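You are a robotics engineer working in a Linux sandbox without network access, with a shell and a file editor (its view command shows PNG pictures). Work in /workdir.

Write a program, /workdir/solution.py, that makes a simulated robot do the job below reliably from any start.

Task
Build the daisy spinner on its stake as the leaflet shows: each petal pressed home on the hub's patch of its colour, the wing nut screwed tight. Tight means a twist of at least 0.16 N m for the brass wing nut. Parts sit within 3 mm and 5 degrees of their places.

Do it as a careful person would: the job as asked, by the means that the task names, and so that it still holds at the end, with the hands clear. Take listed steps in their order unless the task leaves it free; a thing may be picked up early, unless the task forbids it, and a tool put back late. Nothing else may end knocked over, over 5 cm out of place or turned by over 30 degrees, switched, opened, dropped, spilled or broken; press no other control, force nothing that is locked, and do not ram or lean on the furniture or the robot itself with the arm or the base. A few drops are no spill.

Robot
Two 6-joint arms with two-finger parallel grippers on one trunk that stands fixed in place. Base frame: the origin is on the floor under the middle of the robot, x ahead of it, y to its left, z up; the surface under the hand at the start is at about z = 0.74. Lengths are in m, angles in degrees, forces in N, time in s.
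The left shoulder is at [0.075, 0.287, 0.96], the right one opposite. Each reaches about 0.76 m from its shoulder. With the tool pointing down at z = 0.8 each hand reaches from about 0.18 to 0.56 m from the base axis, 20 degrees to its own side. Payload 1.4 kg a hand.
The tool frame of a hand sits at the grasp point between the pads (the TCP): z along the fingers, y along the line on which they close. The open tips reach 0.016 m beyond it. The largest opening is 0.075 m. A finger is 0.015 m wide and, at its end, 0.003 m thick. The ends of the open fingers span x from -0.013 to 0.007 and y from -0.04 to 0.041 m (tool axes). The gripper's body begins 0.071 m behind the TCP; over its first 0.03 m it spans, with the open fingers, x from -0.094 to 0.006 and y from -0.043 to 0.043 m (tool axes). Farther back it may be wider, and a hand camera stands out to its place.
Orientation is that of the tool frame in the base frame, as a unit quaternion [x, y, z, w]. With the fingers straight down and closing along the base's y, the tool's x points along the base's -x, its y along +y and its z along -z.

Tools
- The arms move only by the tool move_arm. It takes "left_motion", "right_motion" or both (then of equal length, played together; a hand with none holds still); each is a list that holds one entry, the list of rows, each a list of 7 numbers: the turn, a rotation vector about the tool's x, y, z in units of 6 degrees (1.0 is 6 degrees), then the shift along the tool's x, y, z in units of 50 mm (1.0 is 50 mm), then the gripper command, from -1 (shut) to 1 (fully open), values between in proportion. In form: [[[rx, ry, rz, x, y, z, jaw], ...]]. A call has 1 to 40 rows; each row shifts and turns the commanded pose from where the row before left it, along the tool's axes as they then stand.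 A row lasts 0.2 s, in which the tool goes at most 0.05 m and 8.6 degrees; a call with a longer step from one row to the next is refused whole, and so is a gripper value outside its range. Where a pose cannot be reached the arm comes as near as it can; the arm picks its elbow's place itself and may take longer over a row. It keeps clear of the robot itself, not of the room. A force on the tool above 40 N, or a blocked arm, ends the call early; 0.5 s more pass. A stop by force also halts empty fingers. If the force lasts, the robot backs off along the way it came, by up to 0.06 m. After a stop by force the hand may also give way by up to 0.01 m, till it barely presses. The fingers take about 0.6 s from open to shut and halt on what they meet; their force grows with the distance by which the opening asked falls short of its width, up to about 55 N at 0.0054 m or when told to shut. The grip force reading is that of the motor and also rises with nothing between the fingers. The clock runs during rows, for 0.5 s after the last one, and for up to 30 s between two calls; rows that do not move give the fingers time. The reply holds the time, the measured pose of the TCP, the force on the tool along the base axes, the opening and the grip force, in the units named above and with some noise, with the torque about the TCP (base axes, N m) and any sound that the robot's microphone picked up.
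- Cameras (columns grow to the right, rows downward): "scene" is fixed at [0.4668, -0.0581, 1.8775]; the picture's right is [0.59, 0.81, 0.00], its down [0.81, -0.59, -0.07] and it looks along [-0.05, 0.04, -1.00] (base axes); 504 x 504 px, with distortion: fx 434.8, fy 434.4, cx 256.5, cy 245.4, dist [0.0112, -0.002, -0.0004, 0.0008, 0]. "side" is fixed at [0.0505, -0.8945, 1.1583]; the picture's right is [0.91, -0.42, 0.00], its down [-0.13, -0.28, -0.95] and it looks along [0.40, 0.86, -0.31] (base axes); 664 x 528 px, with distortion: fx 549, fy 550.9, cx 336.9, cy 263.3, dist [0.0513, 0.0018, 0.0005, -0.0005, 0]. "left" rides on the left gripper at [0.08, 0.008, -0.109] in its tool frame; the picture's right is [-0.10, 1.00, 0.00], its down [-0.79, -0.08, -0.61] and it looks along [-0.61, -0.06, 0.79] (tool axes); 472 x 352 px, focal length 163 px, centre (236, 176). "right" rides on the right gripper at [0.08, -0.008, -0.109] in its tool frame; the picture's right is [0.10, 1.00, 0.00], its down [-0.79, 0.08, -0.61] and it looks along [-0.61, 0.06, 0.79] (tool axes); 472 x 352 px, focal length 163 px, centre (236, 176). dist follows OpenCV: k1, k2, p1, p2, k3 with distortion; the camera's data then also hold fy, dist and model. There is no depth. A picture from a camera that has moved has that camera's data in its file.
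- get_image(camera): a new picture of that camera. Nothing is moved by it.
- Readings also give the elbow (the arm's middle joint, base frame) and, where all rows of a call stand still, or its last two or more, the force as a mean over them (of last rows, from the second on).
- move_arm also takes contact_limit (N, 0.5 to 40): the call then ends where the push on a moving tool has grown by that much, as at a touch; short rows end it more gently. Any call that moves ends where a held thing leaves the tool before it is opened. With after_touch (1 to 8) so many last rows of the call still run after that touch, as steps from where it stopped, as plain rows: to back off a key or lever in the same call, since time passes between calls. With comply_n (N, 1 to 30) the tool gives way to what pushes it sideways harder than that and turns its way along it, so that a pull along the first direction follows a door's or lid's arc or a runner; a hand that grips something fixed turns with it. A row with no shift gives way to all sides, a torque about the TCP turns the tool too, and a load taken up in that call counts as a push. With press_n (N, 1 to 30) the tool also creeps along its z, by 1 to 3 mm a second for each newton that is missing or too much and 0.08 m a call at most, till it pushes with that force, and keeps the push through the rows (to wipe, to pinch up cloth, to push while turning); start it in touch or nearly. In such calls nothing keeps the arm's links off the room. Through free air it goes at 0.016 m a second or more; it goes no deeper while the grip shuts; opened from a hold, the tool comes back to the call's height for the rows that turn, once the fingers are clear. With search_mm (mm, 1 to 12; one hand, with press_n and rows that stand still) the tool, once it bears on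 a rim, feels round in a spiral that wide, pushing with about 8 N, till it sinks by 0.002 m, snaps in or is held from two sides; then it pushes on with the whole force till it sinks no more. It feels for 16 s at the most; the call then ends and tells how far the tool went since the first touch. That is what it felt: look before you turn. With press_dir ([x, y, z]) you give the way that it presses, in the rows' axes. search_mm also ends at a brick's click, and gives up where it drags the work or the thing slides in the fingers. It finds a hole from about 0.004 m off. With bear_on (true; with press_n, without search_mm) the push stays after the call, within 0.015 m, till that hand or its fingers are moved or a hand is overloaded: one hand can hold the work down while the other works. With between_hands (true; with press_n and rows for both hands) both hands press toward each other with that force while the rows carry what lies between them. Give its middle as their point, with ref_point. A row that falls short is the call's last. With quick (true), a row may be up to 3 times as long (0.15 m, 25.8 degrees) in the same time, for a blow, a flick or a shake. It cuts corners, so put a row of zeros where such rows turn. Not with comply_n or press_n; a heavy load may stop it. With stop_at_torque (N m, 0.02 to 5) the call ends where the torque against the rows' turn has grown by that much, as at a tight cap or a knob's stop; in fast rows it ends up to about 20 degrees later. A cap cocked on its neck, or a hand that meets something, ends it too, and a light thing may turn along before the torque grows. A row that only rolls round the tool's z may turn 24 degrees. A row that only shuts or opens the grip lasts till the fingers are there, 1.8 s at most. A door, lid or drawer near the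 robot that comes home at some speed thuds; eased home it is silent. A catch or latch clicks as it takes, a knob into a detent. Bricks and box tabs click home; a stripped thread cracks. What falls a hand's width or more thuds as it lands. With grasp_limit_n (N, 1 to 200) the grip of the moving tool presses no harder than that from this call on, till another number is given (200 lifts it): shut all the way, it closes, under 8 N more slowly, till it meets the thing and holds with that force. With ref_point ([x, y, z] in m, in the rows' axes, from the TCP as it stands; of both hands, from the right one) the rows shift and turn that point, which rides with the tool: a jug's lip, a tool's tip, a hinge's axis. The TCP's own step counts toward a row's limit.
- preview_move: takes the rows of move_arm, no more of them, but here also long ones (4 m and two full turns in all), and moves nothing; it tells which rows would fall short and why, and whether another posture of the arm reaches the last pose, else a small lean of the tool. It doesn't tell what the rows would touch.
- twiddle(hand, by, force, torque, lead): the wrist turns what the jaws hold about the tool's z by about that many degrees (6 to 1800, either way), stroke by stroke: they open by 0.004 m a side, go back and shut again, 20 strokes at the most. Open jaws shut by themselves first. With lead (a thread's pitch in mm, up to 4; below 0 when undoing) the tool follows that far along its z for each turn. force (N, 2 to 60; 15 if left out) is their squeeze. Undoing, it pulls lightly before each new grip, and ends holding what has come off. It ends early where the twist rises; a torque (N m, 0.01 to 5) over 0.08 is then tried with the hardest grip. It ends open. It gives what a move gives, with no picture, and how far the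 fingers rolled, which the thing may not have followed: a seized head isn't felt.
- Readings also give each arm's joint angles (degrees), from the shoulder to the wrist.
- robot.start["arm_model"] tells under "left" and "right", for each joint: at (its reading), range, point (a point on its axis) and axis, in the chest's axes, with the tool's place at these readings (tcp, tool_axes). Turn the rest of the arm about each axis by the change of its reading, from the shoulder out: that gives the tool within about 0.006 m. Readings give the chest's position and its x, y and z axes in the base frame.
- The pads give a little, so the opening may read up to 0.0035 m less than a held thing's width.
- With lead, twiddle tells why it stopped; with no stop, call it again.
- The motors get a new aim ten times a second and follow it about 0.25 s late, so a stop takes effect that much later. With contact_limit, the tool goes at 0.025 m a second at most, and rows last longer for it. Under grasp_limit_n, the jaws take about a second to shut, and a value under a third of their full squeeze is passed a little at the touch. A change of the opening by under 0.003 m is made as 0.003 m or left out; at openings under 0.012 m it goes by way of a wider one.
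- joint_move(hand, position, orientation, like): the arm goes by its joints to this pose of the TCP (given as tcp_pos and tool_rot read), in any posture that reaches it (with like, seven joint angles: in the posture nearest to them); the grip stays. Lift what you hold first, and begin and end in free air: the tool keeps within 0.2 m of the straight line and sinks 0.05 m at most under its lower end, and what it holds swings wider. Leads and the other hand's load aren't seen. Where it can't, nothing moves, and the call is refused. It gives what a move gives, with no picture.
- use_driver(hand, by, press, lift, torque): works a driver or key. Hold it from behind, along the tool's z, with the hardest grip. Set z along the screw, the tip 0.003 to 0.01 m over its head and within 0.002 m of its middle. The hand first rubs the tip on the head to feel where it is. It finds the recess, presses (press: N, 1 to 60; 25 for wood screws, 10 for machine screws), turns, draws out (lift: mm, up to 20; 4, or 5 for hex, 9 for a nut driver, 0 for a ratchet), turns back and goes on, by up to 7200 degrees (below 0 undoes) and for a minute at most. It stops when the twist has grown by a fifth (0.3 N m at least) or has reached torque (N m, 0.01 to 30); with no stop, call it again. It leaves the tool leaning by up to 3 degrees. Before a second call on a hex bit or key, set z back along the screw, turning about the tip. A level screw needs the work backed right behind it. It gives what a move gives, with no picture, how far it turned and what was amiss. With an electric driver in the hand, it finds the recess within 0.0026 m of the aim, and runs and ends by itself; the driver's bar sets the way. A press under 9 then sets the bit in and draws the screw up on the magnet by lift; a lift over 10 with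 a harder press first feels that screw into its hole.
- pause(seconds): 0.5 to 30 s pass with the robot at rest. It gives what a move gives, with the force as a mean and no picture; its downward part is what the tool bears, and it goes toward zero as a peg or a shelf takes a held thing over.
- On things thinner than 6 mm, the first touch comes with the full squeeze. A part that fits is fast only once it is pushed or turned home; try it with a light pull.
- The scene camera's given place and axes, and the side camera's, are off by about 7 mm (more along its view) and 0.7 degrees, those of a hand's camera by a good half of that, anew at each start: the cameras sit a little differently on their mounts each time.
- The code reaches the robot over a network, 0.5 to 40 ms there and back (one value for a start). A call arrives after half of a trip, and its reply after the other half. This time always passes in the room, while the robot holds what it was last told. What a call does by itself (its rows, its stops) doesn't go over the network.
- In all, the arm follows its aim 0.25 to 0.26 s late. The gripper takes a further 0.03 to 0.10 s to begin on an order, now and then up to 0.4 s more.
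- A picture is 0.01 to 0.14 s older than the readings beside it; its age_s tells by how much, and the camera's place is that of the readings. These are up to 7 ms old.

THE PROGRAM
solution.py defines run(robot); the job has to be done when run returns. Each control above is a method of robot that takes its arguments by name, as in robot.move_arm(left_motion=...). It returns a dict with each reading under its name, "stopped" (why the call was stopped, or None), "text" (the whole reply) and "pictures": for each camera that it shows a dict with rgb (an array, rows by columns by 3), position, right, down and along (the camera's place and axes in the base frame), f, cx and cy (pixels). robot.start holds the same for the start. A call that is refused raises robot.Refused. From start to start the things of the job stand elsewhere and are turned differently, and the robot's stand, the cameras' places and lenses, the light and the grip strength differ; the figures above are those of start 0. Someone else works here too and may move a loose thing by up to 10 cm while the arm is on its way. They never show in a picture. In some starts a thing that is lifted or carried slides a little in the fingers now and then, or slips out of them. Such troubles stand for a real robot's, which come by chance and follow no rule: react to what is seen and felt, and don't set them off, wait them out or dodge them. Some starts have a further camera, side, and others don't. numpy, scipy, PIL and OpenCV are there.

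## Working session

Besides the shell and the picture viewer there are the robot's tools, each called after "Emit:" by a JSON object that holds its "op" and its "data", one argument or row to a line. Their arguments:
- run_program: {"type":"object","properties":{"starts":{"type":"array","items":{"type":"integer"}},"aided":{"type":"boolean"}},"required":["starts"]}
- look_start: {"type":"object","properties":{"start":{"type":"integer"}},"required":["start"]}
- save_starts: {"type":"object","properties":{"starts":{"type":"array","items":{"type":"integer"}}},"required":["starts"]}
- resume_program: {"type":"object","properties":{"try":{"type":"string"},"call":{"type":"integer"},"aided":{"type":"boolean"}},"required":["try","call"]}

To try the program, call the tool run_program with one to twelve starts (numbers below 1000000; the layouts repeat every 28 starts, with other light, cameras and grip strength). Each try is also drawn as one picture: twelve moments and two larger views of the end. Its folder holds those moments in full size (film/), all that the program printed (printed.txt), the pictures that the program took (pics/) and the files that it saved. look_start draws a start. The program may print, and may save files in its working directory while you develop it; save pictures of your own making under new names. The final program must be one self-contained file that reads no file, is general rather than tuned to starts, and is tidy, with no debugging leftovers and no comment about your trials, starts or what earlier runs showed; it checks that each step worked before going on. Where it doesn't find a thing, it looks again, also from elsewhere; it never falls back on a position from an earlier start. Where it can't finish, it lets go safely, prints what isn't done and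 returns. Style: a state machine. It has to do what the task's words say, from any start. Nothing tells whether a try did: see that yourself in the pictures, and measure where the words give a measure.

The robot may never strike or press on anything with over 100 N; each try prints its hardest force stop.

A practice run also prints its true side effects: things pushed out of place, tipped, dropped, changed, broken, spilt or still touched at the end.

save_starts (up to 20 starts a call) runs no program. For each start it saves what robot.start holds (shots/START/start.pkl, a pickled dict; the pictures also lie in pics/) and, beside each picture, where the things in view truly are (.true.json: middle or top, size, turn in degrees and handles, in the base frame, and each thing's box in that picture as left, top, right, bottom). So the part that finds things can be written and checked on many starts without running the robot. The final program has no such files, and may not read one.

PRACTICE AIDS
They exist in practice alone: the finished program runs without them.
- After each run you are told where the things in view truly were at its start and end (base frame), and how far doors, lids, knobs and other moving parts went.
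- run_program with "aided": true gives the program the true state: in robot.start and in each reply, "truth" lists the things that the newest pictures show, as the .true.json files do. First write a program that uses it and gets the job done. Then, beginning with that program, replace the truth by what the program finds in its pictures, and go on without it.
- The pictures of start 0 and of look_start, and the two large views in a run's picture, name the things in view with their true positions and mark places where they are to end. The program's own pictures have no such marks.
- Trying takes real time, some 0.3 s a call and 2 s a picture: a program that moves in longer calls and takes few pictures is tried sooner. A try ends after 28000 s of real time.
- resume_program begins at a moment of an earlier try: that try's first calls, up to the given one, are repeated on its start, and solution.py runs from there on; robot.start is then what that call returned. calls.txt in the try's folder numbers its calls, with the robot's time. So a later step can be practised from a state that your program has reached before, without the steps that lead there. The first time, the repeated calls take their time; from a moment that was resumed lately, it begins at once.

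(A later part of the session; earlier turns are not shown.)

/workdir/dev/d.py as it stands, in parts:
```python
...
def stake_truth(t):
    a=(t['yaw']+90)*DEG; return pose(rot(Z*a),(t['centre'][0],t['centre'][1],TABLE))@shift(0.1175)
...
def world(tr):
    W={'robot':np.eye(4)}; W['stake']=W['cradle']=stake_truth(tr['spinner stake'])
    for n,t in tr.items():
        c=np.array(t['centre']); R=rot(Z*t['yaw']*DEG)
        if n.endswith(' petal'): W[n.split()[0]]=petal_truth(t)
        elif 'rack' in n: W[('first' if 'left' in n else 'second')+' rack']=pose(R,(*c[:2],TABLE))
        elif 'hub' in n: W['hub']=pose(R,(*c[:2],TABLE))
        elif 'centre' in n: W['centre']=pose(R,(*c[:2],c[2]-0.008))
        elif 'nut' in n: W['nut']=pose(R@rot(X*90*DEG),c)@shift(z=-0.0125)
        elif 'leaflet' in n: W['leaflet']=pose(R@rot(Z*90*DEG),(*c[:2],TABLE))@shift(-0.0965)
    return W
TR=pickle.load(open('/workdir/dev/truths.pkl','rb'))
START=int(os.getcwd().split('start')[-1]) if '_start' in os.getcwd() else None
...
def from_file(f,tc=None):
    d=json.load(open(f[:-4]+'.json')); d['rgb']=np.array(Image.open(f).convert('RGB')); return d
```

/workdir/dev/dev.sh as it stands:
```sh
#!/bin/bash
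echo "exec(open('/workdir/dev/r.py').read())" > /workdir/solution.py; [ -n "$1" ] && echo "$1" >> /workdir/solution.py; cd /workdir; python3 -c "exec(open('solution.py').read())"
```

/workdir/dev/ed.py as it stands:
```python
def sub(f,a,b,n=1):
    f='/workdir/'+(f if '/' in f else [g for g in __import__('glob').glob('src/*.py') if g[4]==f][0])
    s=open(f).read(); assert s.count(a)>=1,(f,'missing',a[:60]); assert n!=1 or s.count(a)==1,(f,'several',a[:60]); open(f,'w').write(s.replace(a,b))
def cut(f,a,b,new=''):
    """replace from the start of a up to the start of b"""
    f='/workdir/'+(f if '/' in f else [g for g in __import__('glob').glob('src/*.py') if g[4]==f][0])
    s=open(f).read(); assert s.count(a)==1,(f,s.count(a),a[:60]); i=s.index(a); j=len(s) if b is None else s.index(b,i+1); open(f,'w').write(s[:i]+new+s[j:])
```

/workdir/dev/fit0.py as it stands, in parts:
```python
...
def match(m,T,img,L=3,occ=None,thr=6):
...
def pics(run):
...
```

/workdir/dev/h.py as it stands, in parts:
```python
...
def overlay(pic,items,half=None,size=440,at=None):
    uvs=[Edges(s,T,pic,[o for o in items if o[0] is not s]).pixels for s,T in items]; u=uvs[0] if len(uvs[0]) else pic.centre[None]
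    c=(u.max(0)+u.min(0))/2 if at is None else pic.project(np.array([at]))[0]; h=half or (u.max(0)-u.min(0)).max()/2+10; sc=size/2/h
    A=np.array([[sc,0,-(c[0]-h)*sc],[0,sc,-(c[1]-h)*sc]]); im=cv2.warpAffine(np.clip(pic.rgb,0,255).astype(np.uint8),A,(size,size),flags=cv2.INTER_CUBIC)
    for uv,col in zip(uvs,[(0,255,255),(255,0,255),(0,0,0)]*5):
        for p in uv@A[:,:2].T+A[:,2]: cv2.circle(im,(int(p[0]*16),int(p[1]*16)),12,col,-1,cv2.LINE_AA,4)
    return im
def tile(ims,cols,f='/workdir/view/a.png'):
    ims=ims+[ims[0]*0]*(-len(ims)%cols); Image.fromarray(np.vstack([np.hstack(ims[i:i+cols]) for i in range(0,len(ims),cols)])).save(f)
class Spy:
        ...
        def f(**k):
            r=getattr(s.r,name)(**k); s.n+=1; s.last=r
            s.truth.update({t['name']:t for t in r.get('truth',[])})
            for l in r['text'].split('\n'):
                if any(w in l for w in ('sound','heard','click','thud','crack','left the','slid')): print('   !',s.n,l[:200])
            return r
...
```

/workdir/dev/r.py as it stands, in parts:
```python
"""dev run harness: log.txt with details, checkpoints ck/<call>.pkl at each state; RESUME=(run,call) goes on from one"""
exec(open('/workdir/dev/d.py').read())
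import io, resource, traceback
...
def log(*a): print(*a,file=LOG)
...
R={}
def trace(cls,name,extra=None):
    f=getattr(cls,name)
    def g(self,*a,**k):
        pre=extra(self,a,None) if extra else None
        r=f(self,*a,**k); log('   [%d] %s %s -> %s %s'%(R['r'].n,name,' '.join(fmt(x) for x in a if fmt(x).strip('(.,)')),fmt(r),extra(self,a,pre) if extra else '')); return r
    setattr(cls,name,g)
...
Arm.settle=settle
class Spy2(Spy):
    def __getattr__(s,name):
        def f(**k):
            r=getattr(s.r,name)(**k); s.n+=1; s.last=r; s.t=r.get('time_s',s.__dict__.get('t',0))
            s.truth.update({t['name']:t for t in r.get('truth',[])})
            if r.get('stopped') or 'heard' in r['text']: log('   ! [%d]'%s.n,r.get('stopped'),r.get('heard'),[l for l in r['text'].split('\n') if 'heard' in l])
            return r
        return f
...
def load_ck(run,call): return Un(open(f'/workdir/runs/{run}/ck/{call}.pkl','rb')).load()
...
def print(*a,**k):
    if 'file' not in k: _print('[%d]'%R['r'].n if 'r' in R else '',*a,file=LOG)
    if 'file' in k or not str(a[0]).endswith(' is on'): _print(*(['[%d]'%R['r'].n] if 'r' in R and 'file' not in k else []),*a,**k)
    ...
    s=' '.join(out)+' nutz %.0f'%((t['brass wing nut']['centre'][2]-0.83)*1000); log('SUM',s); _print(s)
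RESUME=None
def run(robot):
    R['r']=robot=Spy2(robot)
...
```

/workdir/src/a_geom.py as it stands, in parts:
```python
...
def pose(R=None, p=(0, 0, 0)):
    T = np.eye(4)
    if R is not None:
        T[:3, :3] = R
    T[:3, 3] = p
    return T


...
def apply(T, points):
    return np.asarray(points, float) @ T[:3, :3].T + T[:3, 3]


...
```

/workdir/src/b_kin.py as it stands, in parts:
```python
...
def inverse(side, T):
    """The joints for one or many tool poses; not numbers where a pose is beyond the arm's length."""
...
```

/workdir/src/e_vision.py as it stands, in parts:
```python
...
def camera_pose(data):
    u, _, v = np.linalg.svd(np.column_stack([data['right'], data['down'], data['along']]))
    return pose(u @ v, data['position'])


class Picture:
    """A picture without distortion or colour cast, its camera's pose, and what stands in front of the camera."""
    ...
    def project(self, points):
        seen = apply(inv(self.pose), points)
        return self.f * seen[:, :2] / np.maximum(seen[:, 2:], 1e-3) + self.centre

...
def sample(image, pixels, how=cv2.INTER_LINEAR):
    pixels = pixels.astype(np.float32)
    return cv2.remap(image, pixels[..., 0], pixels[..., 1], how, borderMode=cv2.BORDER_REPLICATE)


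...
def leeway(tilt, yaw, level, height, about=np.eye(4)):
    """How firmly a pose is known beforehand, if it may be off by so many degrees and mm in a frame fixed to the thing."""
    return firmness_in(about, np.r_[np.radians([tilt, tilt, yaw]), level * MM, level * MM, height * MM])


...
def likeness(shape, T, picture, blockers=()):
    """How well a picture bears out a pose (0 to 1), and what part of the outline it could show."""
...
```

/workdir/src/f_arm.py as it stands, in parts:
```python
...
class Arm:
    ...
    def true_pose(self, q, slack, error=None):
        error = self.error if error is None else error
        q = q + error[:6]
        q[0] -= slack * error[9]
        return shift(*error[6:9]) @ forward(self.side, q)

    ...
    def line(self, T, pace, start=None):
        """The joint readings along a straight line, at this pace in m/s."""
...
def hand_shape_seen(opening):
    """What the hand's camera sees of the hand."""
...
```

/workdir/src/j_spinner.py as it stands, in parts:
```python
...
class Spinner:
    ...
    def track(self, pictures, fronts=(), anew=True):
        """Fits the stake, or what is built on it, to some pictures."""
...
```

```bash
cd /workdir; cat > dev/lg.sh <<'E'
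#!/bin/bash
# lg.sh run from to [grep -v pattern]: log lines between two call numbers
awk -v a=$2 -v b=$3 '{ if (match($0,/^== [0-9]+/)) n=substr($0,4,RLENGTH-3)+0; else if (match($0,/\[[0-9]+\]/)) n=substr($0,RSTART+1,RLENGTH-2)+0; if (n>=a && n<=b) print }' /workdir/runs/$1/log.txt | grep -v "${4:-^\$}" | sed 's/  */ /g; s/\[ /[/g' | cut -c1-${W:-170}
E
chmod +x dev/lg.sh; dev/lg.sh 038_start8 50 95; echo; dev/lg.sh 038_start5 70 124 "update"; cat dev/mont.py; ls runs/038_start8/pics | grep png | tr '\n' ' '
```

```text
 [57] update orange -> 0.6807 [-37.2 0. -13. 636. 223.4 741.6]
 [57] update nut -> 0.7682 [-46.7 0.2 90. 676.5 115.2 748.4]
== 57 t92 cpu8 decide orange aside left
 [57] best_take [-37.2 0. -13. 636. 223.4 741.6] True -> (9.622,left,21,[-37.2 0. -7. 636.4 223.8 741.4]) 
== 57 t92 cpu10 take orange aside left
 [60] sight orange [-37.2 0. -13. 636. 223.4 741.6] -> [-37.1 1.2 -12.4 636.7 221.5 742.5] 
 [62] sight orange [-37.1 1.2 -12.4 636.7 221.5 742.5] -> [-37. 1.3 -12.3 636. 221.9 743.1] 
 [63] down miss [-0.2 0. -0.2] F[0. 0. -0.]
 [64] sight orange [-37. 1.3 -12.3 636. 221.9 743.1] -> [-36.9 1.1 -12.4 636.2 221.8 743.1] 
 [65] grip 0 200 -> None w13.3
 [67] check_hold -> 0.6207 chg [0.9 -30.6 -0.6 1.1 0. 4.7] plan [0.9 -30.6 -0.6 1.5 0. 6.3] w13.3
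== 67 t104 cpu10 carry orange aside left
 [67] best_put left True -> (None,[-90. 0. 0. 259. 301.9 744.5],[-90. 0. -13. 259. 301.9 741.6]) 
 [70] check_hold -> 0.6831 chg [-0.1 0.5 -0.1 -0.3 0. 0.2] plan [0.9 -30.1 -0.7 1.2 0.1 6.3] w13.2
 [70] bare ((.,[-90.2 0.6 0.4 261.9 302.2 796.6])) -> True 
 [72] down miss [-3.8 0.2 -0.9] F[-0. 0. 0.]
 ! [73] None thud ['heard: thud']
 [73] grip 0.0218 -> None w22.2
== 74 t116 cpu11 choose orange aside left
== 74 t116 cpu11 study nut aside left
 [80] update nut -> 0.7944 [-44.2 -0.4 90. 681.6 111.2 748.4]
== 80 t126 cpu12 decide nut aside left
 [80] best_take [-44.2 -0.4 90. 681.6 111.2 748.4] True -> (inf,left,0,[-44.2 0. 90. 681.6 111.2 748.4]) 
 [80] best_slide [-44.2 -0.4 90. 681.6 111.2 748.4] True -> (18.91,left,[-146.4 24.6 -152.8 668.3 109.3 773.5],[0. 0. 0. -40. 69.3 0. ]) 
== 80 t126 cpu15 drag nut aside left
 [83] sight nut [-44.2 -0.4 90. 681.6 111.2 748.4] -> [-46. -0. 89.9 680. 112.2 749.5] 
 [85] sight nut [-46. -0. 89.9 680. 112.2 749.5] -> [-46.3 0.1 90.2 679.6 112.1 749.9] 
 [86] down miss [-0.1 -0.2 0.1] F[-1. -0. -0.]
 ! [88] stopped in row 3 (left hand): the force on the tool passed its limit at 40 N (the readings are from after the stop); the commanded pose is now the measured one No
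[88] drag: the left arm was stopped: stopped in row 3 (left hand): the force on the tool passed its limit at 40 N (the readings are from after the stop); the commanded po
== 88 t139 cpu15 recover nut aside left
== 89 t140 cpu15 calibrate nut aside left
== 89 t140 cpu15 choose nut aside left
== 89 t140 cpu15 study nut aside left
 [95] update nut -> 0.7614 [-44.7 -9.2 90. 677.7 113.6 748.4]
== 95 t147 cpu15 decide nut aside left
 [95] best_take [-44.7 -9.2 90. 677.7 113.6 748.4] True -> (inf,left,0,[-44.7 0. 90. 677.7 113.6 748.4]) 
 [95] best_slide [-44.7 -9.2 90. 677.7 113.6 748.4] True -> (inf,None,None,None) 
[95] decide: there is no way to get hold of the nut
== 95 t147 cpu15 recover nut aside left
== 95 t147 cpu15 calibrate nut aside left
== 95 t147 cpu15 choose nut aside left
== 95 t147 cpu15 study nut aside left

 [70] check_hold -> 0.8351 chg [-0.1 -0.3 -0.2 0.5 -0.1 -0.3] plan [0.2 0.3 -1. -5.9 0.1 0.5] w13.2
 [70] bare ((.,[-90.6 -0.1 0.9 417.2 277.3 795.7])) -> True 
 [72] down miss [-1.1 -0.1 2.1] F[-1. 0. 1.]
 [73] grip 0.0218 -> None w22.2
== 74 t116 cpu13 choose blue aside left
== 74 t116 cpu14 study nut aside left
== 80 t122 cpu14 decide nut aside left
 [80] best_take [-80.3 1.1 90. 577.7 161.1 748.4] True -> (inf,left,0,[-80.3 0. 90. 577.7 161.1 748.4]) 
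 [80] best_slide [-80.3 1.1 90. 577.7 161.1 748.4] True -> (16.87,left,[164.7 24. -180. 565.2 161.4 774.6],[0. 0. 0. -6.9 39.4 0. ]) 
== 80 t122 cpu17 drag nut aside left
 [83] sight nut [-80.3 1.1 90. 577.7 161.1 748.4] -> [-80.1 0.5 90.6 578.3 160.2 748.4] 
 [85] sight nut [-80.1 0.5 90.6 578.3 160.2 748.4] -> [-80.2 0.7 90.5 578.5 159.9 748.2] 
 [86] down miss [-0.2 0.5 0.6] F[-2. -1. 1.]
== 89 t136 cpu17 study nut aside left
== 95 t145 cpu18 choose nut aside left
== 95 t145 cpu18 study nut aside left
== 101 t154 cpu20 decide nut aside left
 [101] best_take [-78.6 -15.3 90. 581.8 164.3 748.4] True -> (inf,left,0,[-78.6 0. 90. 581.8 164.3 748.4]) 
 [101] best_slide [-78.6 -15.3 90. 581.8 164.3 748.4] True -> (inf,None,None,None) 
 [101] best_slide [-78.6 -15.3 90. 581.8 164.3 748.4] True -> (inf,None,None,None) 
[101] decide: there is no way to get hold of the nut
== 101 t154 cpu20 recover nut aside left
== 101 t154 cpu20 calibrate nut aside left
== 101 t154 cpu20 choose nut aside left
== 101 t154 cpu20 study orange aside left
== 107 t165 cpu21 decide orange aside left
 [107] best_take [58.1 -0.5 -1. 592.5 282.2 763.6] True -> (7.812,left,14,[58.1 -0.5 -1. 592.5 282.2 763.6]) 
== 107 t165 cpu22 take orange aside left
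 [110] sight orange [58.1 -0.5 -1. 592.5 282.2 763.6] -> [57.7 0.9 -0.6 594.7 283.8 765.3] 
 [112] sight orange [57.7 0.9 -0.6 594.7 283.8 765.3] -> [57.3 -0.4 -0. 595.4 285.9 760.5] 
 [113] down miss [-0.4 0.1 -2.6] F[2. 0. 0.]
 [114] sight orange [57.3 -0.4 -0. 595.4 285.9 760.5] -> [57.3 -0. 0.6 594.7 285.4 761.6] 
 [115] grip 0 200 -> None w13.5
 [117] check_hold -> 0.8104 chg [1.2 1. -2. 1.5 1. 1.9] plan [1.2 1. -2. 0.8 1. 5.7] w13.5
== 117 t177 cpu22 carry orange aside left
 [117] best_put left True -> (None,[-120. 0. 0. 301.5 189.4 744.5],[-120. 0. -13. 301.5 189.4 741.6]) 
 [120] check_hold -> 0.7781 chg [-0.4 -0.4 0.3 0.5 -0.2 -0.3] plan [0.9 0.6 -1.6 1.3 0.8 5.4] w13.5
 [120] bare ((.,[-119.4 -0.5 -0.5 301.5 189.4 793.7])) -> True 
 [122] down miss [-1. 0.7 1.1] F[-0. -0. 4.]
 ! [123] None thud, thud ['heard: thud, thud']
 [123] grip 0.0218 -> None w21.3
== 124 t191 cpu23 choose orange aside left
== 124 t191 cpu23 study nut aside left
import sys,glob
from PIL import Image, ImageDraw
d=sys.argv[1]; sc=float(sys.argv[2]); cols=int(sys.argv[3]); 
fs=sorted(f for f in glob.glob(d+'/pics/*.png') if 'scene' not in f and 'side' not in f)
if len(sys.argv)>4: fs=eval('fs['+sys.argv[4]+']') if ':' in sys.argv[4] else [f for f in fs if int(f.split('/')[-1].split('_')[0]) in eval('['+sys.argv[4]+']')]
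box=eval(sys.argv[5]) if len(sys.argv)>5 else (0,0,472,260)
w,h=int((box[2]-box[0])*sc),int((box[3]-box[1])*sc)
W=Image.new('RGB',(w*cols,h*((len(fs)+cols-1)//cols)))
for i,f in enumerate(fs):
    im=Image.open(f).crop(box).resize((w,h),Image.BICUBIC); ImageDraw.Draw(im).text((2,2),f.split('/')[-1][:-4],fill=(255,255,0)); W.paste(im,((i%cols)*w,(i//cols)*h))
W.save('view/a.png'); print(W.size,len(fs))
000_left.png 000_right.png 000_scene.png 000_side.png 001_left.png 003_right.png 005_scene.png 009_left.png 013_left.png 016_left.png 020_left.png 023_left.png 027_left.png 030_left.png 037_right.png 040_right.png 044_right.png 047_right.png 051_right.png 055_right.png 058_right.png 065_left.png 068_left.png 072_left.png 075_left.png 077_left.png 080_left.png 084_left.png 093_left.png 096_left.png 100_left.png 102_left.png 110_left.png 114_left.png 117_left.png 120_left.png 124_left.png 127_left.png 130_left.png 134_left.png 137_left.png 140_left.png 144_left.png 147_left.png 150_left.png 154_left.png 157_left.png 160_left.png 164_left.png 167_left.png 170_left.png 173_left.png 177_left.png 180_left.png 183_left.png 187_left.png 190_scene.png 
```

```bash
cd /workdir && cat > dev/t12.py <<'E'
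exec(open('/workdir/dev/d.py').read())
ims=[]
for s in (0,1,4,5,7,8,9,11):
    d=from_file(f'shots/{s}/pics/000_scene.png'); p=Picture(d,camera_pose(d)); S=stake_truth(TR[s]['spinner stake'])
    g=np.stack(np.meshgrid(np.arange(0.5,-0.6,-0.005),np.arange(0.9,-0.9,-0.005),0,indexing='ij'),3)[:,:,0]
    im=np.clip(sample(p.rgb,p.project(apply(S,g.reshape(-1,3))).reshape(*g.shape[:2],2)),0,255).astype(np.uint8).copy()
    for x in (0,-0.2,-0.3,-0.4): cv2.line(im,(0,int((0.5-x)/0.005)),(12,int((0.5-x)/0.005)),(255,0,0))
    for y in (-.6,-.3,0,.3,.6): cv2.line(im,(int((0.9-y)/0.005),0),(int((0.9-y)/0.005),8),(255,0,0))
    cv2.putText(im,str(s),(20,20),0,0.6,(255,255,0),2); ims.append(im)
tile(ims,3)
E
python3 dev/t12.py
```

```text
(no output)
```

View /workdir/view/a.png

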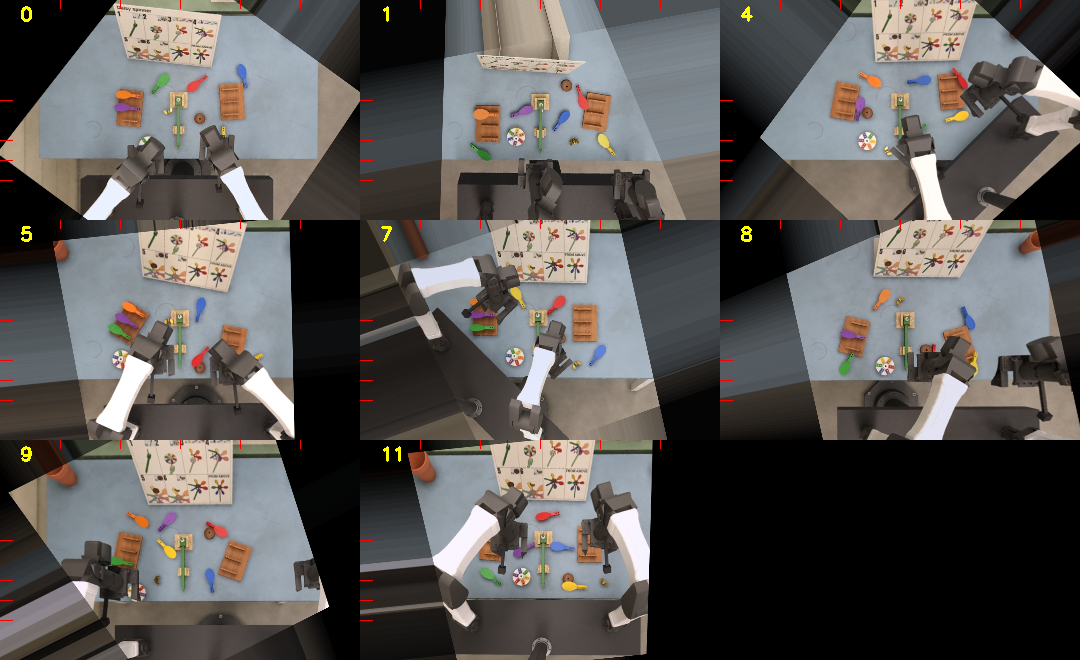

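```bash
cd /workdir && dev/lg.sh 038_start4 40 260 "update [a-np-z]\|== .*\(recover\|calibrate\|choose\|study\)\|best_take" | head -60; echo; dev/lg.sh 038_start0 120 265 "update [a-fh-z]\|== .*\(recover\|calibrate\|choose\|study\)\|best_take" | head -50
```

```text
 [55] update orange -> 0.7482 [-164.6 0. -13. 785.2 -5.1 741.6]
== 55 t87 cpu11 decide orange aside right
 [55] best_slide [-164.6 0. -13. 785.2 -5.1 741.6] True -> (31.44,right,[112.8 0. 134. 693.4 -34.5 764.8],[0. 0. 0. -76.6 -64.3 0. ]) 
== 55 t87 cpu12 drag orange aside right
 [58] sight orange [-164.6 0. -13. 785.2 -5.1 741.6] -> [-164.8 -1.4 -13.8 775.9 -7.1 730. ] 
 [60] sight orange [-164.8 -1.4 -13.8 775.9 -7.1 730. ] -> [-164.8 -1.3 -13.6 776. -7.2 730. ] 
 [61] down miss [3.1 1.2 7. ] F[-2. -1. 2.]
 [70] update orange -> 0.7301 [-164.2 0. -13. 780.6 -5.9 741.6]
 [76] update orange -> 0.4197 [-158.4 -8.8 -0.5 758.2 -15.6 740.9]
== 76 t119 cpu15 decide orange aside right
 [76] best_slide [-158.4 -8.8 -0.5 758.2 -15.6 740.9] True -> (30.67,right,[-102.6 30.6 -143.8 670.7 -49.9 779.7],[0. 0. 0. -80. -138.6 0. ]) 
== 76 t119 cpu16 drag orange aside right
[79] drag: the orange is not where it was
 [85] update orange -> 0.7748 [-164.1 0. -13. 778.6 -5.2 741.6]
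== 85 t134 cpu17 decide orange aside right
 [85] best_slide [-164.1 0. -13. 778.6 -5.2 741.6] True -> (30.77,right,[112.9 0. 134. 687.1 -35.4 764.5],[0. 0. 0. -76.6 -64.3 0. ]) 
== 85 t134 cpu18 drag orange aside right
 [88] sight orange [-164.1 0. -13. 778.6 -5.2 741.6] -> [-163.9 1.2 -13.5 786.2 -3.9 745.2] 
 [90] sight orange [-163.9 1.2 -13.5 786.2 -3.9 745.2] -> [-164.2 0.8 -13.4 787.8 -4. 744.3] 
 [91] down miss [2.5 0.5 6.1] F[0. 0. 0.]
 [100] update orange -> 0.7222 [-160.4 0. -13. 778.1 -0.3 741.6]
 [106] update orange -> 0.3553 None
== 106 t166 cpu21 search orange aside right
 [109] update orange -> 0.8791 [-160.7 0. -13. 773.9 0.8 741.6]
 [115] update orange -> 0.5996 [-159.9 0. -13. 782. 3.4 741.6]
== 115 t190 cpu24 decide orange aside right
 [115] best_slide [-159.9 0. -13. 782. 3.4 741.6] True -> (31.55,right,[113. 0. 134. 692.5 -32.6 764.7],[0. 0. 0. -76.6 -64.3 0. ]) 
== 115 t190 cpu25 drag orange aside right
 [118] sight orange [-159.9 0. -13. 782. 3.4 741.6] -> [-159.9 1.2 -13.3 788. 3.2 744.9] 
[118] drag: the right arm cannot reach along that line
 [124] update orange -> 0.4988 [-160.6 -0. -13. 787.8 4.4 741.6]
== 124 t203 cpu26 decide orange aside right
 [124] best_slide [-160.6 -0. -13. 787.8 4.4 741.6] True -> (inf,None,None,None) 
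 [124] best_slide [-160.6 -0. -13. 787.8 4.4 741.6] True -> (inf,None,None,None) 
[124] decide: there is no way to get hold of the orange
 [130] update orange -> 0.8171 [-160. 0. -13. 779.3 0.5 741.6]
== 130 t213 cpu29 decide orange aside right
 [130] best_slide [-160. 0. -13. 779.3 0.5 741.6] True -> (30.94,right,[112.9 0. 134. 689.7 -35.3 764.6],[0. 0. 0. -76.6 -64.3 0. ]) 
== 130 t213 cpu30 drag orange aside right
 [133] sight orange [-160. 0. -13. 779.3 0.5 741.6] -> [-160.1 1.3 -13.1 784.7 2.1 744.8] 
 [135] sight orange [-160.1 1.3 -13.1 784.7 2.1 744.8] -> [-160.8 1.8 -15.7 786. 1.6 741.3] 
 [136] down miss [0.2 0.7 0.2] F[-1. -1. 2.]
 [145] update orange -> 0.7024 [-160.9 0. -13. 774.6 -2.3 741.6]
 [151] update orange -> 0.6307 [-160.2 -1.1 -6.3 778. -1.1 749.5]
== 151 t245 cpu34 decide orange aside right
 [151] best_slide [-160.2 -1.1 -6.3 778. -1.1 749.5] True -> (29.83,right,[112.9 0. 134. 688.1 -35.9 775.5],[0. 0. 0. -76.6 -64.3 0. ]) 
== 151 t245 cpu35 drag orange aside right
 [154] sight orange [-160.2 -1.1 -6.3 778. -1.1 749.5] -> [-160.9 -1. -11.4 778.9 -0.4 738.8] 
 [156] sight orange [-160.9 -1. -11.4 778.9 -0.4 738.8] -> [-162.9 -4.5 -12.4 773.3 -0.6 742.9] 
 [157] down miss [-3.5 -2.4 -7.3] F[0. 1. -1.]
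 [166] update orange -> 0.811 [-160.3 0. -13. 776.2 0.3 741.6]
 [172] update orange -> 0.5296 [-160.7 0. -13. 776.9 1.9 741.6]
== 172 t283 cpu38 decide orange aside right
 [172] best_slide [-160.7 0. -13. 776.9 1.9 741.6] True -> (30.82,right,[113.1 0. 134. 687. -33. 764.5],[0. 0. 0. -76.6 -64.3 0. ]) 
== 172 t283 cpu39 drag orange aside right
 [175] sight orange [-160.7 0. -13. 776.9 1.9 741.6] -> [-160.4 1.4 -13.4 785.8 3.1 747. ] 
 [177] sight orange [-160.4 1.4 -13.4 785.8 3.1 747. ] -> [-160.5 1.4 -13.2 785.7 3. 747. ] 
 [178] down miss [4. 0.6 4. ] F[0. -0. -1.]
 [187] update orange -> 0.3671 None
== 187 t302 cpu40 search orange aside right

 [120] down miss [-0.7 -2.6 1.5] F[-0. -0. 4.]
 [121] grip 0.062 -> None w62.4
== 128 t191 cpu17 decide nut aside right
 [128] best_slide [112.5 -0.8 90. 461. 55. 748.4] True -> (18.99,left,[149.3 12. 180. 465.2 59. 773.9],[0. 0. 0. -56.4 20.5 0. ]) 
== 128 t191 cpu19 drag nut aside right
 [133] sight nut [112.5 -0.8 90. 461. 55. 748.4] -> [112.5 -0.6 89.2 460.4 57. 749. ] 
 [135] sight nut [112.5 -0.6 89.2 460.4 57. 749. ] -> [112.2 1. 89. 460.1 56.8 748.8] 
 [136] down miss [-1.3 -0.6 1.1] F[0. 0. 1.]
== 151 t235 cpu21 search nut aside left
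 [154] update green -> 0.1357 None
 [160] update green -> 0.6318 [175.1 -7.7 -90. 389.6 18.4 754.6]
 [166] update green -> 0.4487 [-178.6 0.6 -88.4 391.1 16.3 753.6]
== 166 t260 cpu23 decide green aside left
 [166] best_slide [-178.6 0.6 -88.4 391.1 16.3 753.6] True -> (inf,None,None,None) 
 [166] best_slide [-178.6 0.6 -88.4 391.1 16.3 753.6] True -> (inf,None,None,None) 
 [166] best_slide [-178.6 0.6 -88.4 391.1 16.3 753.6] True -> (inf,None,None,None) 
 [166] best_slide [-178.6 0.6 -88.4 391.1 16.3 753.6] True -> (inf,None,None,None) 
[166] decide: there is no way to get hold of the green
 [172] update green -> 0.5082 [178.9 -7.2 47. 390.2 4.3 745.9]
== 172 t270 cpu24 decide green aside left
 [172] best_slide [178.9 -7.2 47. 390.2 4.3 745.9] True -> (inf,None,None,None) 
 [172] best_slide [178.9 -7.2 47. 390.2 4.3 745.9] True -> (inf,None,None,None) 
 [172] best_slide [178.9 -7.2 47. 390.2 4.3 745.9] True -> (inf,None,None,None) 
 [172] best_slide [178.9 -7.2 47. 390.2 4.3 745.9] True -> (inf,None,None,None) 
[172] decide: there is no way to get hold of the green
 [178] update green -> 0.3693 None
== 178 t278 cpu25 search green aside left
 [181] update green -> 0 None
 [187] update green -> 0.4581 [-172.9 13.9 -64.8 387. 22. 758.8]
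 [193] update green -> 0.3492 None
== 193 t306 cpu27 search green aside left
 [196] update green -> 0 None
 [202] update green -> 0.4626 [179.1 -8.4 57.7 386.5 11.8 756.4]
 [208] update green -> 0.3322 None
== 208 t333 cpu29 search green aside left
 [211] update green -> 0 None
 [217] update green -> 0.4467 [-176.9 7. -62.8 388.6 16.8 753.7]
 [223] update green -> 0.4273 [-178.4 9.8 -86.7 396.2 16.1 756.5]
== 223 t359 cpu31 decide green aside left
 [223] best_slide [-178.4 9.8 -86.7 396.2 16.1 756.5] True -> (inf,None,None,None) 
 [223] best_slide [-178.4 9.8 -86.7 396.2 16.1 756.5] True -> (inf,None,None,None) 
 [223] best_slide [-178.4 9.8 -86.7 396.2 16.1 756.5] True -> (inf,None,None,None) 
 [223] best_slide [-178.4 9.8 -86.7 396.2 16.1 756.5] True -> (inf,None,None,None) 
[223] decide: there is no way to get hold of the green
 [229] update green -> 0.406 [180. 4.3 -101.2 400.8 17.4 756.7]
== 229 t370 cpu33 decide green aside left
 [229] best_slide [180. 4.3 -101.2 400.8 17.4 756.7] True -> (inf,None,None,None) 
 [229] best_slide [180. 4.3 -101.2 400.8 17.4 756.7] True -> (inf,None,None,None) 
 [229] best_slide [180. 4.3 -101.2 400.8 17.4 756.7] True -> (16.81,right,[-136.2 0. 180. 379.6 6.6 777.7],[0. 0. 0. -30. -52. 0.]) 
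== 237 t390 cpu34 decide red aside right
```

```bash
cd /workdir && dev/lg.sh 038_start9 80 136 "update [a-qs-z]\|== .*\(recover\|calibrate\|choose\|study\)" | head -40; echo; dev/lg.sh 038_start7 50 61 "update [a-qs-z]"; dev/lg.sh 038_start7 98 200 "update\|sight\|== .*\(recover\|calibrate\|choose\|study\|decide\|take\)" | tail -52 | cut -c1-120
```

```text
 [86] update red -> 0.796 [-122.2 0. -13. 648.7 8. 741.6]
== 86 t128 cpu12 decide red aside left
 [86] best_take [-122.2 0. -13. 648.7 8. 741.6] True -> (12.81,left,6,[-122.2 0. 30. 652.2 5.7 745. ]) 
== 86 t128 cpu13 take red aside left
 [89] sight red [-122.2 0. -13. 648.7 8. 741.6] -> [-122.5 -0.4 -12.7 651.6 5.8 741.4] 
 [91] sight red [-122.5 -0.4 -12.7 651.6 5.8 741.4] -> [-122.3 0.7 -13.6 651.3 7.6 745.5] 
 [92] down miss [1.7 0.3 3.8] F[0. 0. 4.]
 [93] sight red [-122.3 0.7 -13.6 651.3 7.6 745.5] -> [-122.3 0.3 -13.5 651.2 6.4 744.1] 
 [94] grip 0 200 -> None w0.0
 [95] grip 0.028 -> None w28.1
[95] take: the fingers missed the red
 [102] update red -> 0.8423 [-127.5 0. -13. 658.3 1.5 741.6]
== 102 t148 cpu14 decide red aside left
 [102] best_take [-127.5 0. -13. 658.3 1.5 741.6] True -> (13.97,left,9,[-127.5 0. 30. 661.6 -1. 745. ]) 
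== 102 t148 cpu15 take red aside left
 [105] sight red [-127.5 0. -13. 658.3 1.5 741.6] -> [-127.9 -0.9 -11.6 661.4 -0.5 741. ] 
 [107] sight red [-127.9 -0.9 -11.6 661.4 -0.5 741. ] -> [-127.9 -0.1 -12.1 660.9 0.3 743.7] 
 [108] down miss [-1.1 1. 5.2] F[-3. 1. 7.]
 [109] sight red [-127.9 -0.1 -12.1 660.9 0.3 743.7] -> [-127.8 -0.5 -12.4 660.4 -1.5 741.7] 
 [110] grip 0 200 -> None w0.0
 [111] grip 0.028 -> None w28.1
[111] take: the fingers missed the red
 [118] update red -> 0.8299 [-130.6 0. -13. 666.1 -5.1 741.6]
== 118 t168 cpu16 decide red aside left
 [118] best_take [-130.6 0. -13. 666.1 -5.1 741.6] True -> (16.86,right,60,[-130.6 0. 30. 669.3 -7.8 745. ]) 
== 118 t168 cpu17 take red aside left
 [123] sight red [-130.6 0. -13. 666.1 -5.1 741.6] -> [-130.1 1.1 -13.8 670. -5. 740.2] 
 [125] sight red [-130.1 1.1 -13.8 670. -5. 740.2] -> [-130. 1. -14.1 669.9 -4.9 740.5] 
 [126] down miss [0.2 0.2 7.4] F[-2. -2. 2.]
 [127] sight red [-130. 1. -14.1 669.9 -4.9 740.5] -> [-129.9 1.4 -14.6 670. -4.6 740.6] 
 [128] grip 0 200 -> None w10.6
[130] take: the red was not seen in the fingers
== 130 t189 cpu17 carry red aside right
 [130] best_put right True -> (None,[-120. 0. -13. 319.5 245.4 741.6],[-120. 0. -13. 319.5 245.4 741.6]) 
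[133] carry: the red was not seen in the fingers
== 133 t195 cpu19 carry red aside right
 [133] best_put right True -> (None,[-120. 0. -13. 319.5 245.4 741.6],[-120. 0. -13. 319.5 245.4 741.6]) 
[136] carry: the red was not seen in the fingers
== 136 t197 cpu20 carry red aside right
 [136] best_put right True -> (None,[-120. 0. -13. 319.5 245.4 741.6],[-120. 0. -13. 319.5 245.4 741.6]) 

== 50 t79 cpu8 choose None right
== 50 t79 cpu8 study red aside right
 [58] update red -> 0.7198 [1.2 0. -13. 535.1 114.3 741.6]
== 58 t96 cpu9 decide red aside left
 [58] best_take [1.2 0. -13. 535.1 114.3 741.6] True -> (10.41,left,8,[1.2 0. -13. 535.1 114.3 741.6]) 
== 58 t96 cpu10 take red aside left
[61] take: the red is not where it was
== 61 t102 cpu10 recover red aside left
== 61 t102 cpu10 calibrate red aside left
== 61 t102 cpu10 choose red aside left
== 61 t102 cpu10 study red aside left
 [133] check_hold -> 0.7469 chg [0.1 -0.3 -0.1 0.1 0.1 0. ] plan [-0.2 -1.1 -0.1 0.6 -0.2 0.2] w22.0
 [133] track -> 0.3042 [45.6 -1. -2.5 476.7 143.8 743.6]
 [137] settle x2 miss [-0.3 0.4 -0.5] F[0. -1. -1.]
 [138] down miss [3.7 2.7 19.6] F[-0. -3. 9.]
 [138] hop 0.094 0.064 (0,0) -> 0.08353 
 [139] down miss [-1.9 3.3 -1.8] F[-0. 0. -1.]
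 [141] settle x2 miss [0.2 0. 0. ] F[-1. 1. -0.]
 [142] down miss [1.3 0.8 19.2] F[-2. 0. 6.]
 [142] hop 0.093 0.064 (1,0) -> 0.0831 
 [143] down miss [-2.4 1.9 -0.5] F[-0. -0. -0.]
 [145] settle x2 miss [0.3 0.2 0.5] F[-1. 1. -0.]
 [146] down miss [1.9 0.4 19.1] F[-1. -2. 9.]
 [146] hop 0.093 0.064 (-1,0) -> 0.08302 
 [147] down miss [-2.8 1. -0.4] F[-1. 0. -1.]
 [148] settle x1 miss [-0.1 -0.4 0.1] F[-1. 1. -1.]
 [149] down miss [2.4 0.6 19.2] F[-0. -2. 9.]
 [149] hop 0.093 0.064 (0,1) -> 0.08316 
 [150] down miss [-0.7 1.2 -0.9] F[-1. 0. -1.]
 [151] settle x1 miss [0.1 -0.1 -1. ] F[0. -0. -1.]
 [152] down miss [4. -0.9 19.4] F[-0. -3. 9.]
 [152] hop 0.093 0.064 (0,-1) -> 0.08332 
 [153] down miss [-1.4 1.1 0.6] F[0. -1. -0.]
 [157] settle x4 miss [-0.5 0.3 -0.8] F[1. -2. -1.]
 [158] down miss [0.9 -0.1 18.9] F[0. -3. 9.]
 [158] hop 0.093 0.064 (1.4,1.4) -> 0.08283 
 [162] settle x4 miss [2. 1.1 3.9] F[-1. -1. 4.]
 [163] down miss [3. 0.7 18.1] F[-0. -3. 11.]
 [163] hop 0.08 0.064 (-1.4,-1.4) -> 0.08207 
 [167] settle x4 miss [1.4 -0.5 3.4] F[-2. 1. 4.]
 [168] down miss [2.8 -0. 17.6] F[-1. -2. 12.]
 [168] hop 0.08 0.064 (1.4,-1.4) -> 0.08155 
 [172] settle x4 miss [0.3 1.4 2.8] F[-0. 1. 6.]
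 [173] down miss [1.4 2.6 17.2] F[-0. -1. 12.]
 [173] hop 0.08 0.064 (-1.4,1.4) -> 0.08116 
 [177] settle x4 miss [0.6 -0.8 2.2] F[-2. -2. 8.]
 [178] down miss [1.3 -0.9 16.1] F[-2. -2. 15.]
 [178] hop 0.08 0.064 (2.6,0) -> 0.08005 
 [182] settle x4 miss [2. 2.2 2. ] F[-1. -0. 8.]
 [183] down miss [3.3 3.3 16.6] F[-0. -2. 14.]
 [183] hop 0.08 0.064 (-2.6,0) -> 0.08061 
 [187] settle x4 miss [-0.1 1.6 2. ] F[-1. -2. 11.]
 [188] down miss [0.3 2.3 16.2] F[-2. -4. 18.]
 [188] hop 0.08 0.064 (0,2.6) -> 0.08016 
 [192] settle x4 miss [4.6 1.5 2.8] F[1. -2. 8.]
 [193] down miss [4.9 1.3 16.2] F[-0. -3. 16.]
 [193] hop 0.08 0.064 (0,-2.6) -> 0.08014 
[193] build_on_axle: the hub did not go down the axle
== 194 t270 cpu20 carry hub aside left
 [194] best_put left True -> (None,[90. 0. 0. 271. 87. 740.],[90. 0. 0. 271. 87. 740.]) 
[198] carry: there is no free way for the left arm
== 198 t270 cpu21 carry hub aside left
 [198] best_put left True -> (None,[90. 0. 0. 271. 87. 740.],[90. 0. 0. 271. 87. 740.]) 
```

```bash
cd /workdir && dev/lg.sh 038_start7 124 133 "update"; cat > dev/pic.py <<'E'
"""pictures of a run by call number"""
def pic_files(run):
    calls=[l.split() for l in open(f'/workdir/runs/{run}/calls.txt') if l[0].isdigit()]
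    ns=[int(c[0]) for c in calls if c[3]=='get_image']
    fs=sorted((f for f in glob.glob(f'/workdir/runs/{run}/pics/*.png') if not f.split('/')[-1].startswith('000')),key=lambda f:int(f.split('/')[-1].split('_')[0]))
    return dict(zip(ns,fs))
def show(run,calls,cols=3,sc=1,box=None):
    F=pic_files(run); ims=[]
    for n in calls:
        im=np.array(Image.open(F[n]).convert('RGB')); im=im[box[1]:box[3],box[0]:box[2]] if box else im
        im=cv2.resize(im,None,fx=sc,fy=sc,interpolation=cv2.INTER_CUBIC); cv2.putText(im,str(n),(4,16),0,0.5,(255,255,0),1); ims.append(im)
    tile(ims,min(cols,len(ims)))
E
cat > dev/sh.py <<'E'
exec(open('/workdir/dev/h.py').read()); exec(open('/workdir/dev/pic.py').read())
a=sys.argv; show(a[1],eval('['+a[2]+']'),int(a[3]) if len(a)>3 else 3,float(a[4]) if len(a)>4 else 1,eval(a[5]) if len(a)>5 else None)
E
grep get_image runs/038_start7/calls.txt | awk '$1>120 && $1<140' ; head -3 runs/038_start7/calls.txt; python3 dev/sh.py 038_start7 130,133 2 1.3
```

```text
 [124] sight hub [-114.6 -1.3 -0.1 254. 82.3 739. ] -> [-114.4 -1. -0.5 254. 82.7 739. ] 
 [125] grip 0 30 -> None w22.3
 [127] check_hold -> 0.7739 chg [-0.4 -0.3 0.1 0.3 -0.1 -0.1] plan [-0.4 -0.3 0.1 0.4 -0.2 0.2] w22.3
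== 127 t186 cpu20 carry hub left
 [127] best_put left False -> (0,None,None) 
== 127 t186 cpu20 build_on_axle hub left
 [130] check_hold -> 0.7373 chg [0.1 -0.4 -0.1 0. -0. -0. ] plan [-0.3 -0.7 0. 0.4 -0.3 0.2] w22.0
 [133] check_hold -> 0.7469 chg [0.1 -0.3 -0.1 0.1 0.1 0. ] plan [-0.2 -1.1 -0.1 0.6 -0.2 0.2] w22.0
 [133] track -> 0.3042 [45.6 -1. -2.5 476.7 143.8 743.6]
122 180.8 s get_image
124 182.7 s get_image
127 185.7 s get_image
130 190.7 s get_image
133 194.4 s get_image
1 0.1 s get_image
2 1.8 s joint_move
3 1.9 s get_image
```

View /workdir/view/a.png

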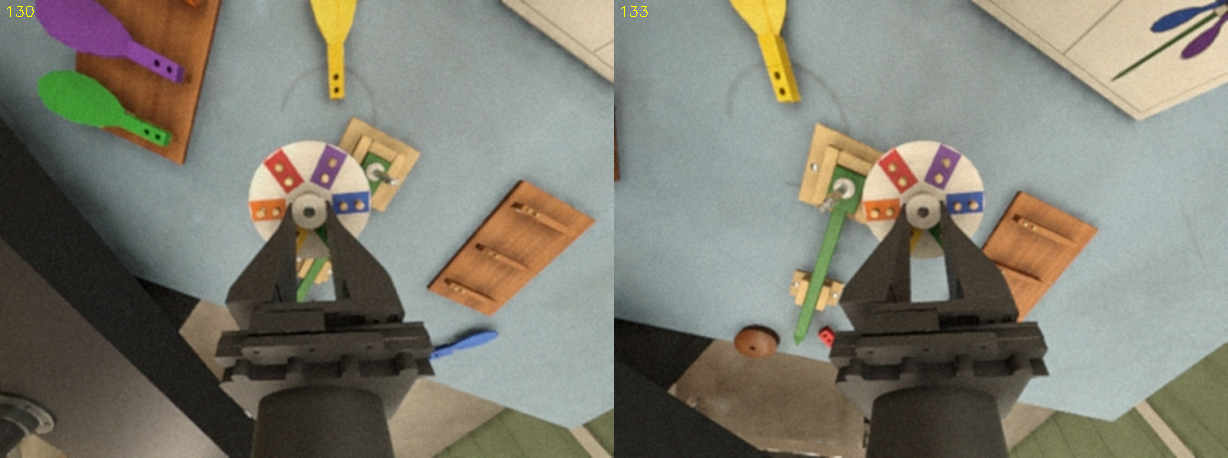

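```bash
cd /workdir && cat runs/038_start7/pics/$(ls runs/038_start7/pics | grep left.json | sed -n 20p) | tr -d ' \n' | cut -c1-600; echo; cat >> dev/pic.py <<'E'
def last_ck(run,call):
    n=max(k for k in (int(f[:-4]) for f in os.listdir(f'/workdir/runs/{run}/ck')) if k<=call); return load_ck(run,n)[0]
def replay(run,call,job=None,width=None):
    """the Picture of a call, posed as the program would have it (without the turret's play)"""
    f=pic_files(run)[call]; d=from_file(f)
    if 'scene' in f: return Picture(d,camera_pose(d))
    job=job or last_ck(run,call); arm=[a for a in job.hands.arms if a.side in f.split('/')[-1]][0]
    meta=f'/workdir/runs/{run}/ck/pics.txt'; M={int(l.split()[0]):np.array(l.split()[1:],float) for l in open(meta)} if os.path.exists(meta) else {}
    if call in M: width,P=M[call][0],M[call][1:].reshape(4,4)
    else: P=arm.true_pose(inverse(arm.side,camera_pose(d)@inv(MOUNTS[arm.side])),0)@arm.mount
    p=Picture(d,P,[(hand_shape_seen(arm.width if width is None else width),inv(arm.mount))],arm.table_colour); p.tool=P@inv(arm.mount); return p
E
python3 - <<'E'
exec(open('dev/ed.py').read())
sub('dev/r.py',"class Spy2","""_look=Arm.look
def look(s):
    p=_look(s); os.makedirs('ck',exist_ok=True); open('ck/pics.txt','a').write('%d %.5f %s\\n'%(R['r'].n,s.width,' '.join('%.6f'%v for v in p.pose.ravel()))); return p
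Arm.look=look
exec(open('/workdir/dev/pic.py').read())
class Spy2""")
sub('dev/pic.py',"os.listdir(f'/workdir/runs/{run}/ck'))","os.listdir(f'/workdir/runs/{run}/ck') if f.endswith('pkl'))")
E
cat > dev/t13.py <<'E'
exec(open('/workdir/dev/r.py').read())
import re
ims=[]
for run in ['037_start1','038_start2','038_start6','038_start7','038_start10']:
    L=open(f'/workdir/runs/{run}/log.txt').read(); seg=L[L.index('build_on_axle hub'):]; seg=seg[:seg.index('] hop')+60]
    calls=[int(x) for x in re.findall(r'\[(\d+)\] check_hold',seg)]; job=last_ck(run,calls[0]); S=job.scene.places['stake']
    P=[replay(run,c,job) for c in calls]
    for p in P: p.blockers.append((SHAPES['hub'],inv(job.hands.arm.mount)@job.hands.held))
    print(run,calls,re.findall(r'track +-> (.*)',seg),re.findall(r'hop .*',L)[:2]); print('  prior',ypr(S))
    top=lambda T:(apply(T,0.089*Z)*1000)
    job.spinner.track(P); T=job.scene.places['stake']; print('  now  ',ypr(T),top(T)); ims+=[overlay(p,[(SHAPES['stake'],T)],55,260,apply(T,0.04*Z)) for p in P]
    C=fit(SHAPES[STAND],S,P,leeway(1,2,6,4),COARSE)[0]; C=fit(SHAPES['cradle'],C,P,leeway(1,2,6,4),FINE,[(SHAPES['stake'],C)])[0]
    T=fit(SHAPES['stake'],C,P,leeway(0.3,0.5,2,0.3),(FINE[0],*FINE),[(SHAPES['cradle'],C)])[0]
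    print('  crad ',ypr(C),top(C),[round(likeness(SHAPES['cradle'],C,p,[(SHAPES['stake'],C)])[0],2) for p in P]); print('  stake',ypr(T),top(T))
    ims+=[overlay(p,[(SHAPES['stake'],T),(SHAPES['cradle'],C)],55,260,apply(T,0.04*Z)) for p in P]
tile(ims[-16:],4)
E
python3 dev/t13.py
```

```text
{"position":[0.4406,0.0247,0.9279],"right":[0.9165,-0.1736,0.3604],"down":[-0.3879,-0.6056,0.6948],"along":[0.0975,-0.7766,-0.6224],"f":163.2,"cx":236.0,"cy":176.0,"age_s":0.018}

 037_start1 [200] ['0.6517 [ -0.1   0.3   0.9 473.5  57.9 736.1]'] ['hop 0.094 0.064 (0,0) -> 0.06503 ', 'hop 0.094 0.064 (0,0) -> 0.0645 ']
037_start1 [200] ['0.6517 [ -0.1   0.3   0.9 473.5  57.9 736.1]'] ['hop 0.094 0.064 (0,0) -> 0.06503 ', 'hop 0.094 0.064 (0,0) -> 0.0645 ']
   prior [ -0.32  -0.     0.   470.82  51.45 740.  ]
  prior [ -0.32  -0.     0.   470.82  51.45 740.  ]Traceback (most recent call last):
  File "/workdir/dev/t13.py", line 11, in <module>
    job.spinner.track(P); T=job.scene.places['stake']; print('  now  ',ypr(T),top(T)); ims+=[overlay(p,[(SHAPES['stake'],T)],55,260,apply(T,0.04*Z)) for p in P]
    ~~~~~~~~~~~~~~~~~^^^
  File "<string>", line 18, in g
KeyError: 'r'
```

View /workdir/view/a.png

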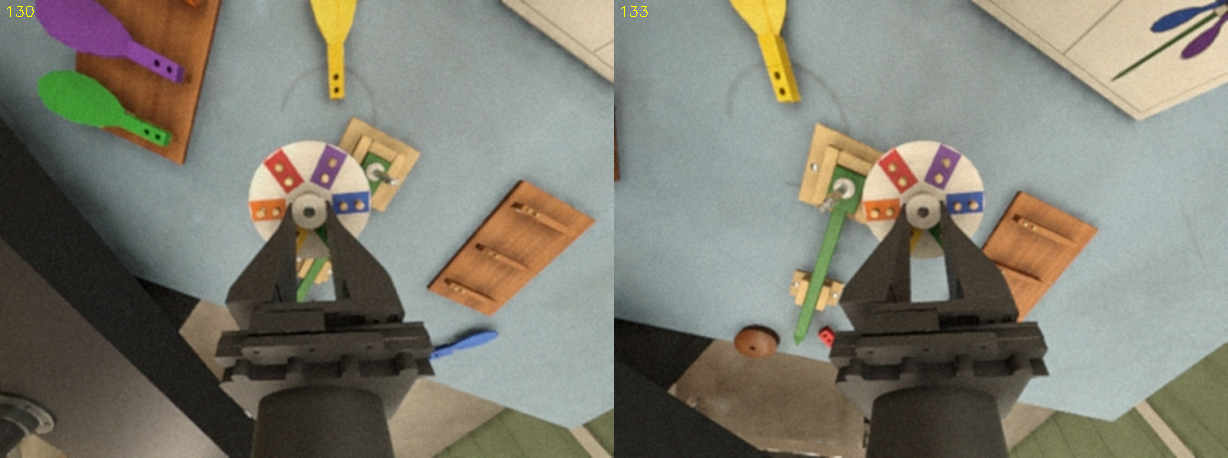

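```bash
cd /workdir && python3 - <<'E'
exec(open('dev/ed.py').read())
sub('dev/r.py',"""def trace(cls,name,extra=None):
""","""def trace(cls,name,extra=None):
    if START is None: return
""")
sub('dev/r.py',"RESUME=None\n","if START is None: print=_print\nRESUME=None\n")
E
python3 dev/t13.py
```

```text
037_start1 [200] ['0.6517 [ -0.1   0.3   0.9 473.5  57.9 736.1]'] ['hop 0.094 0.064 (0,0) -> 0.06503 ', 'hop 0.094 0.064 (0,0) -> 0.0645 ']
  prior [ -0.32  -0.     0.   470.82  51.45 740.  ]
  now   [ -0.25   0.32   0.86 473.04  57.09 736.17] [473.54  55.75 825.16]
  crad  [ -0.52  -0.28   0.76 470.55  55.58 739.52] [470.1   54.4  828.51] [0.77]
  stake [ -0.54  -0.24   0.78 471.16  55.75 739.51] [470.78  54.53 828.5 ]
038_start2 [171] ['0.6127 [ -0.9   0.2  -0.2 468.2   6.4 741.6]'] ['hop 0.094 0.064 (0,0) -> 0.08769 ', 'hop 0.093 0.064 (1,0) -> 0.08756 ']
  prior [  0.51   0.     0.   469.96  12.   739.99]
  now   [ -1.14   0.31  -0.59 467.     5.79 741.14] [467.5    6.7  830.14]
  crad  [  0.29  -0.16  -0.1  466.18  11.3  740.12] [465.92  11.45 829.12] [0.93]
  stake [  0.51   0.12  -0.14 467.04  11.42 740.16] [467.22  11.64 829.16]
038_start6 [142, 145] ['0.6701 [ -0.4  -0.    1.5 471.7 -40.3 738.5]'] ['hop 0.094 0.064 (0,0) -> 0.06594 ', 'hop 0.094 0.064 (0,0) -> 0.06412 ']
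  prior [ -0.32   0.     0.   469.82 -42.36 739.99]
  now   [ -0.27   0.3    1.75 471.58 -39.1  734.55] [472.03 -41.82 823.51]
  crad  [ -0.12   0.18   0.89 470.64 -40.92 738.57] [470.91 -42.31 827.56] [0.83, 0.89]
  stake [ -0.18  -0.18   0.84 471.7  -40.52 738.09] [471.42 -41.82 827.08]
038_start7 [130, 133] ['0.3042 [ 45.6  -1.   -2.5 476.7 143.8 743.6]'] ['hop 0.094 0.064 (0,0) -> 0.08353 ', 'hop 0.093 0.064 (1,0) -> 0.0831 ']
  prior [ 44.98  -0.     0.   478.54 138.8  740.  ]Traceback (most recent call last):
  File "/workdir/dev/t13.py", line 11, in <module>
    job.spinner.track(P); T=job.scene.places['stake']; print('  now  ',ypr(T),top(T)); ims+=[overlay(p,[(SHAPES['stake'],T)],55,260,apply(T,0.04*Z)) for p in P]
    ~~~~~~~~~~~~~~~~~^^^
  File "/workdir/src/j_spinner.py", line 107, in track
    raise Setback(f'the {name} was not seen where it should be')
Setback: the stake was not seen where it should be
```

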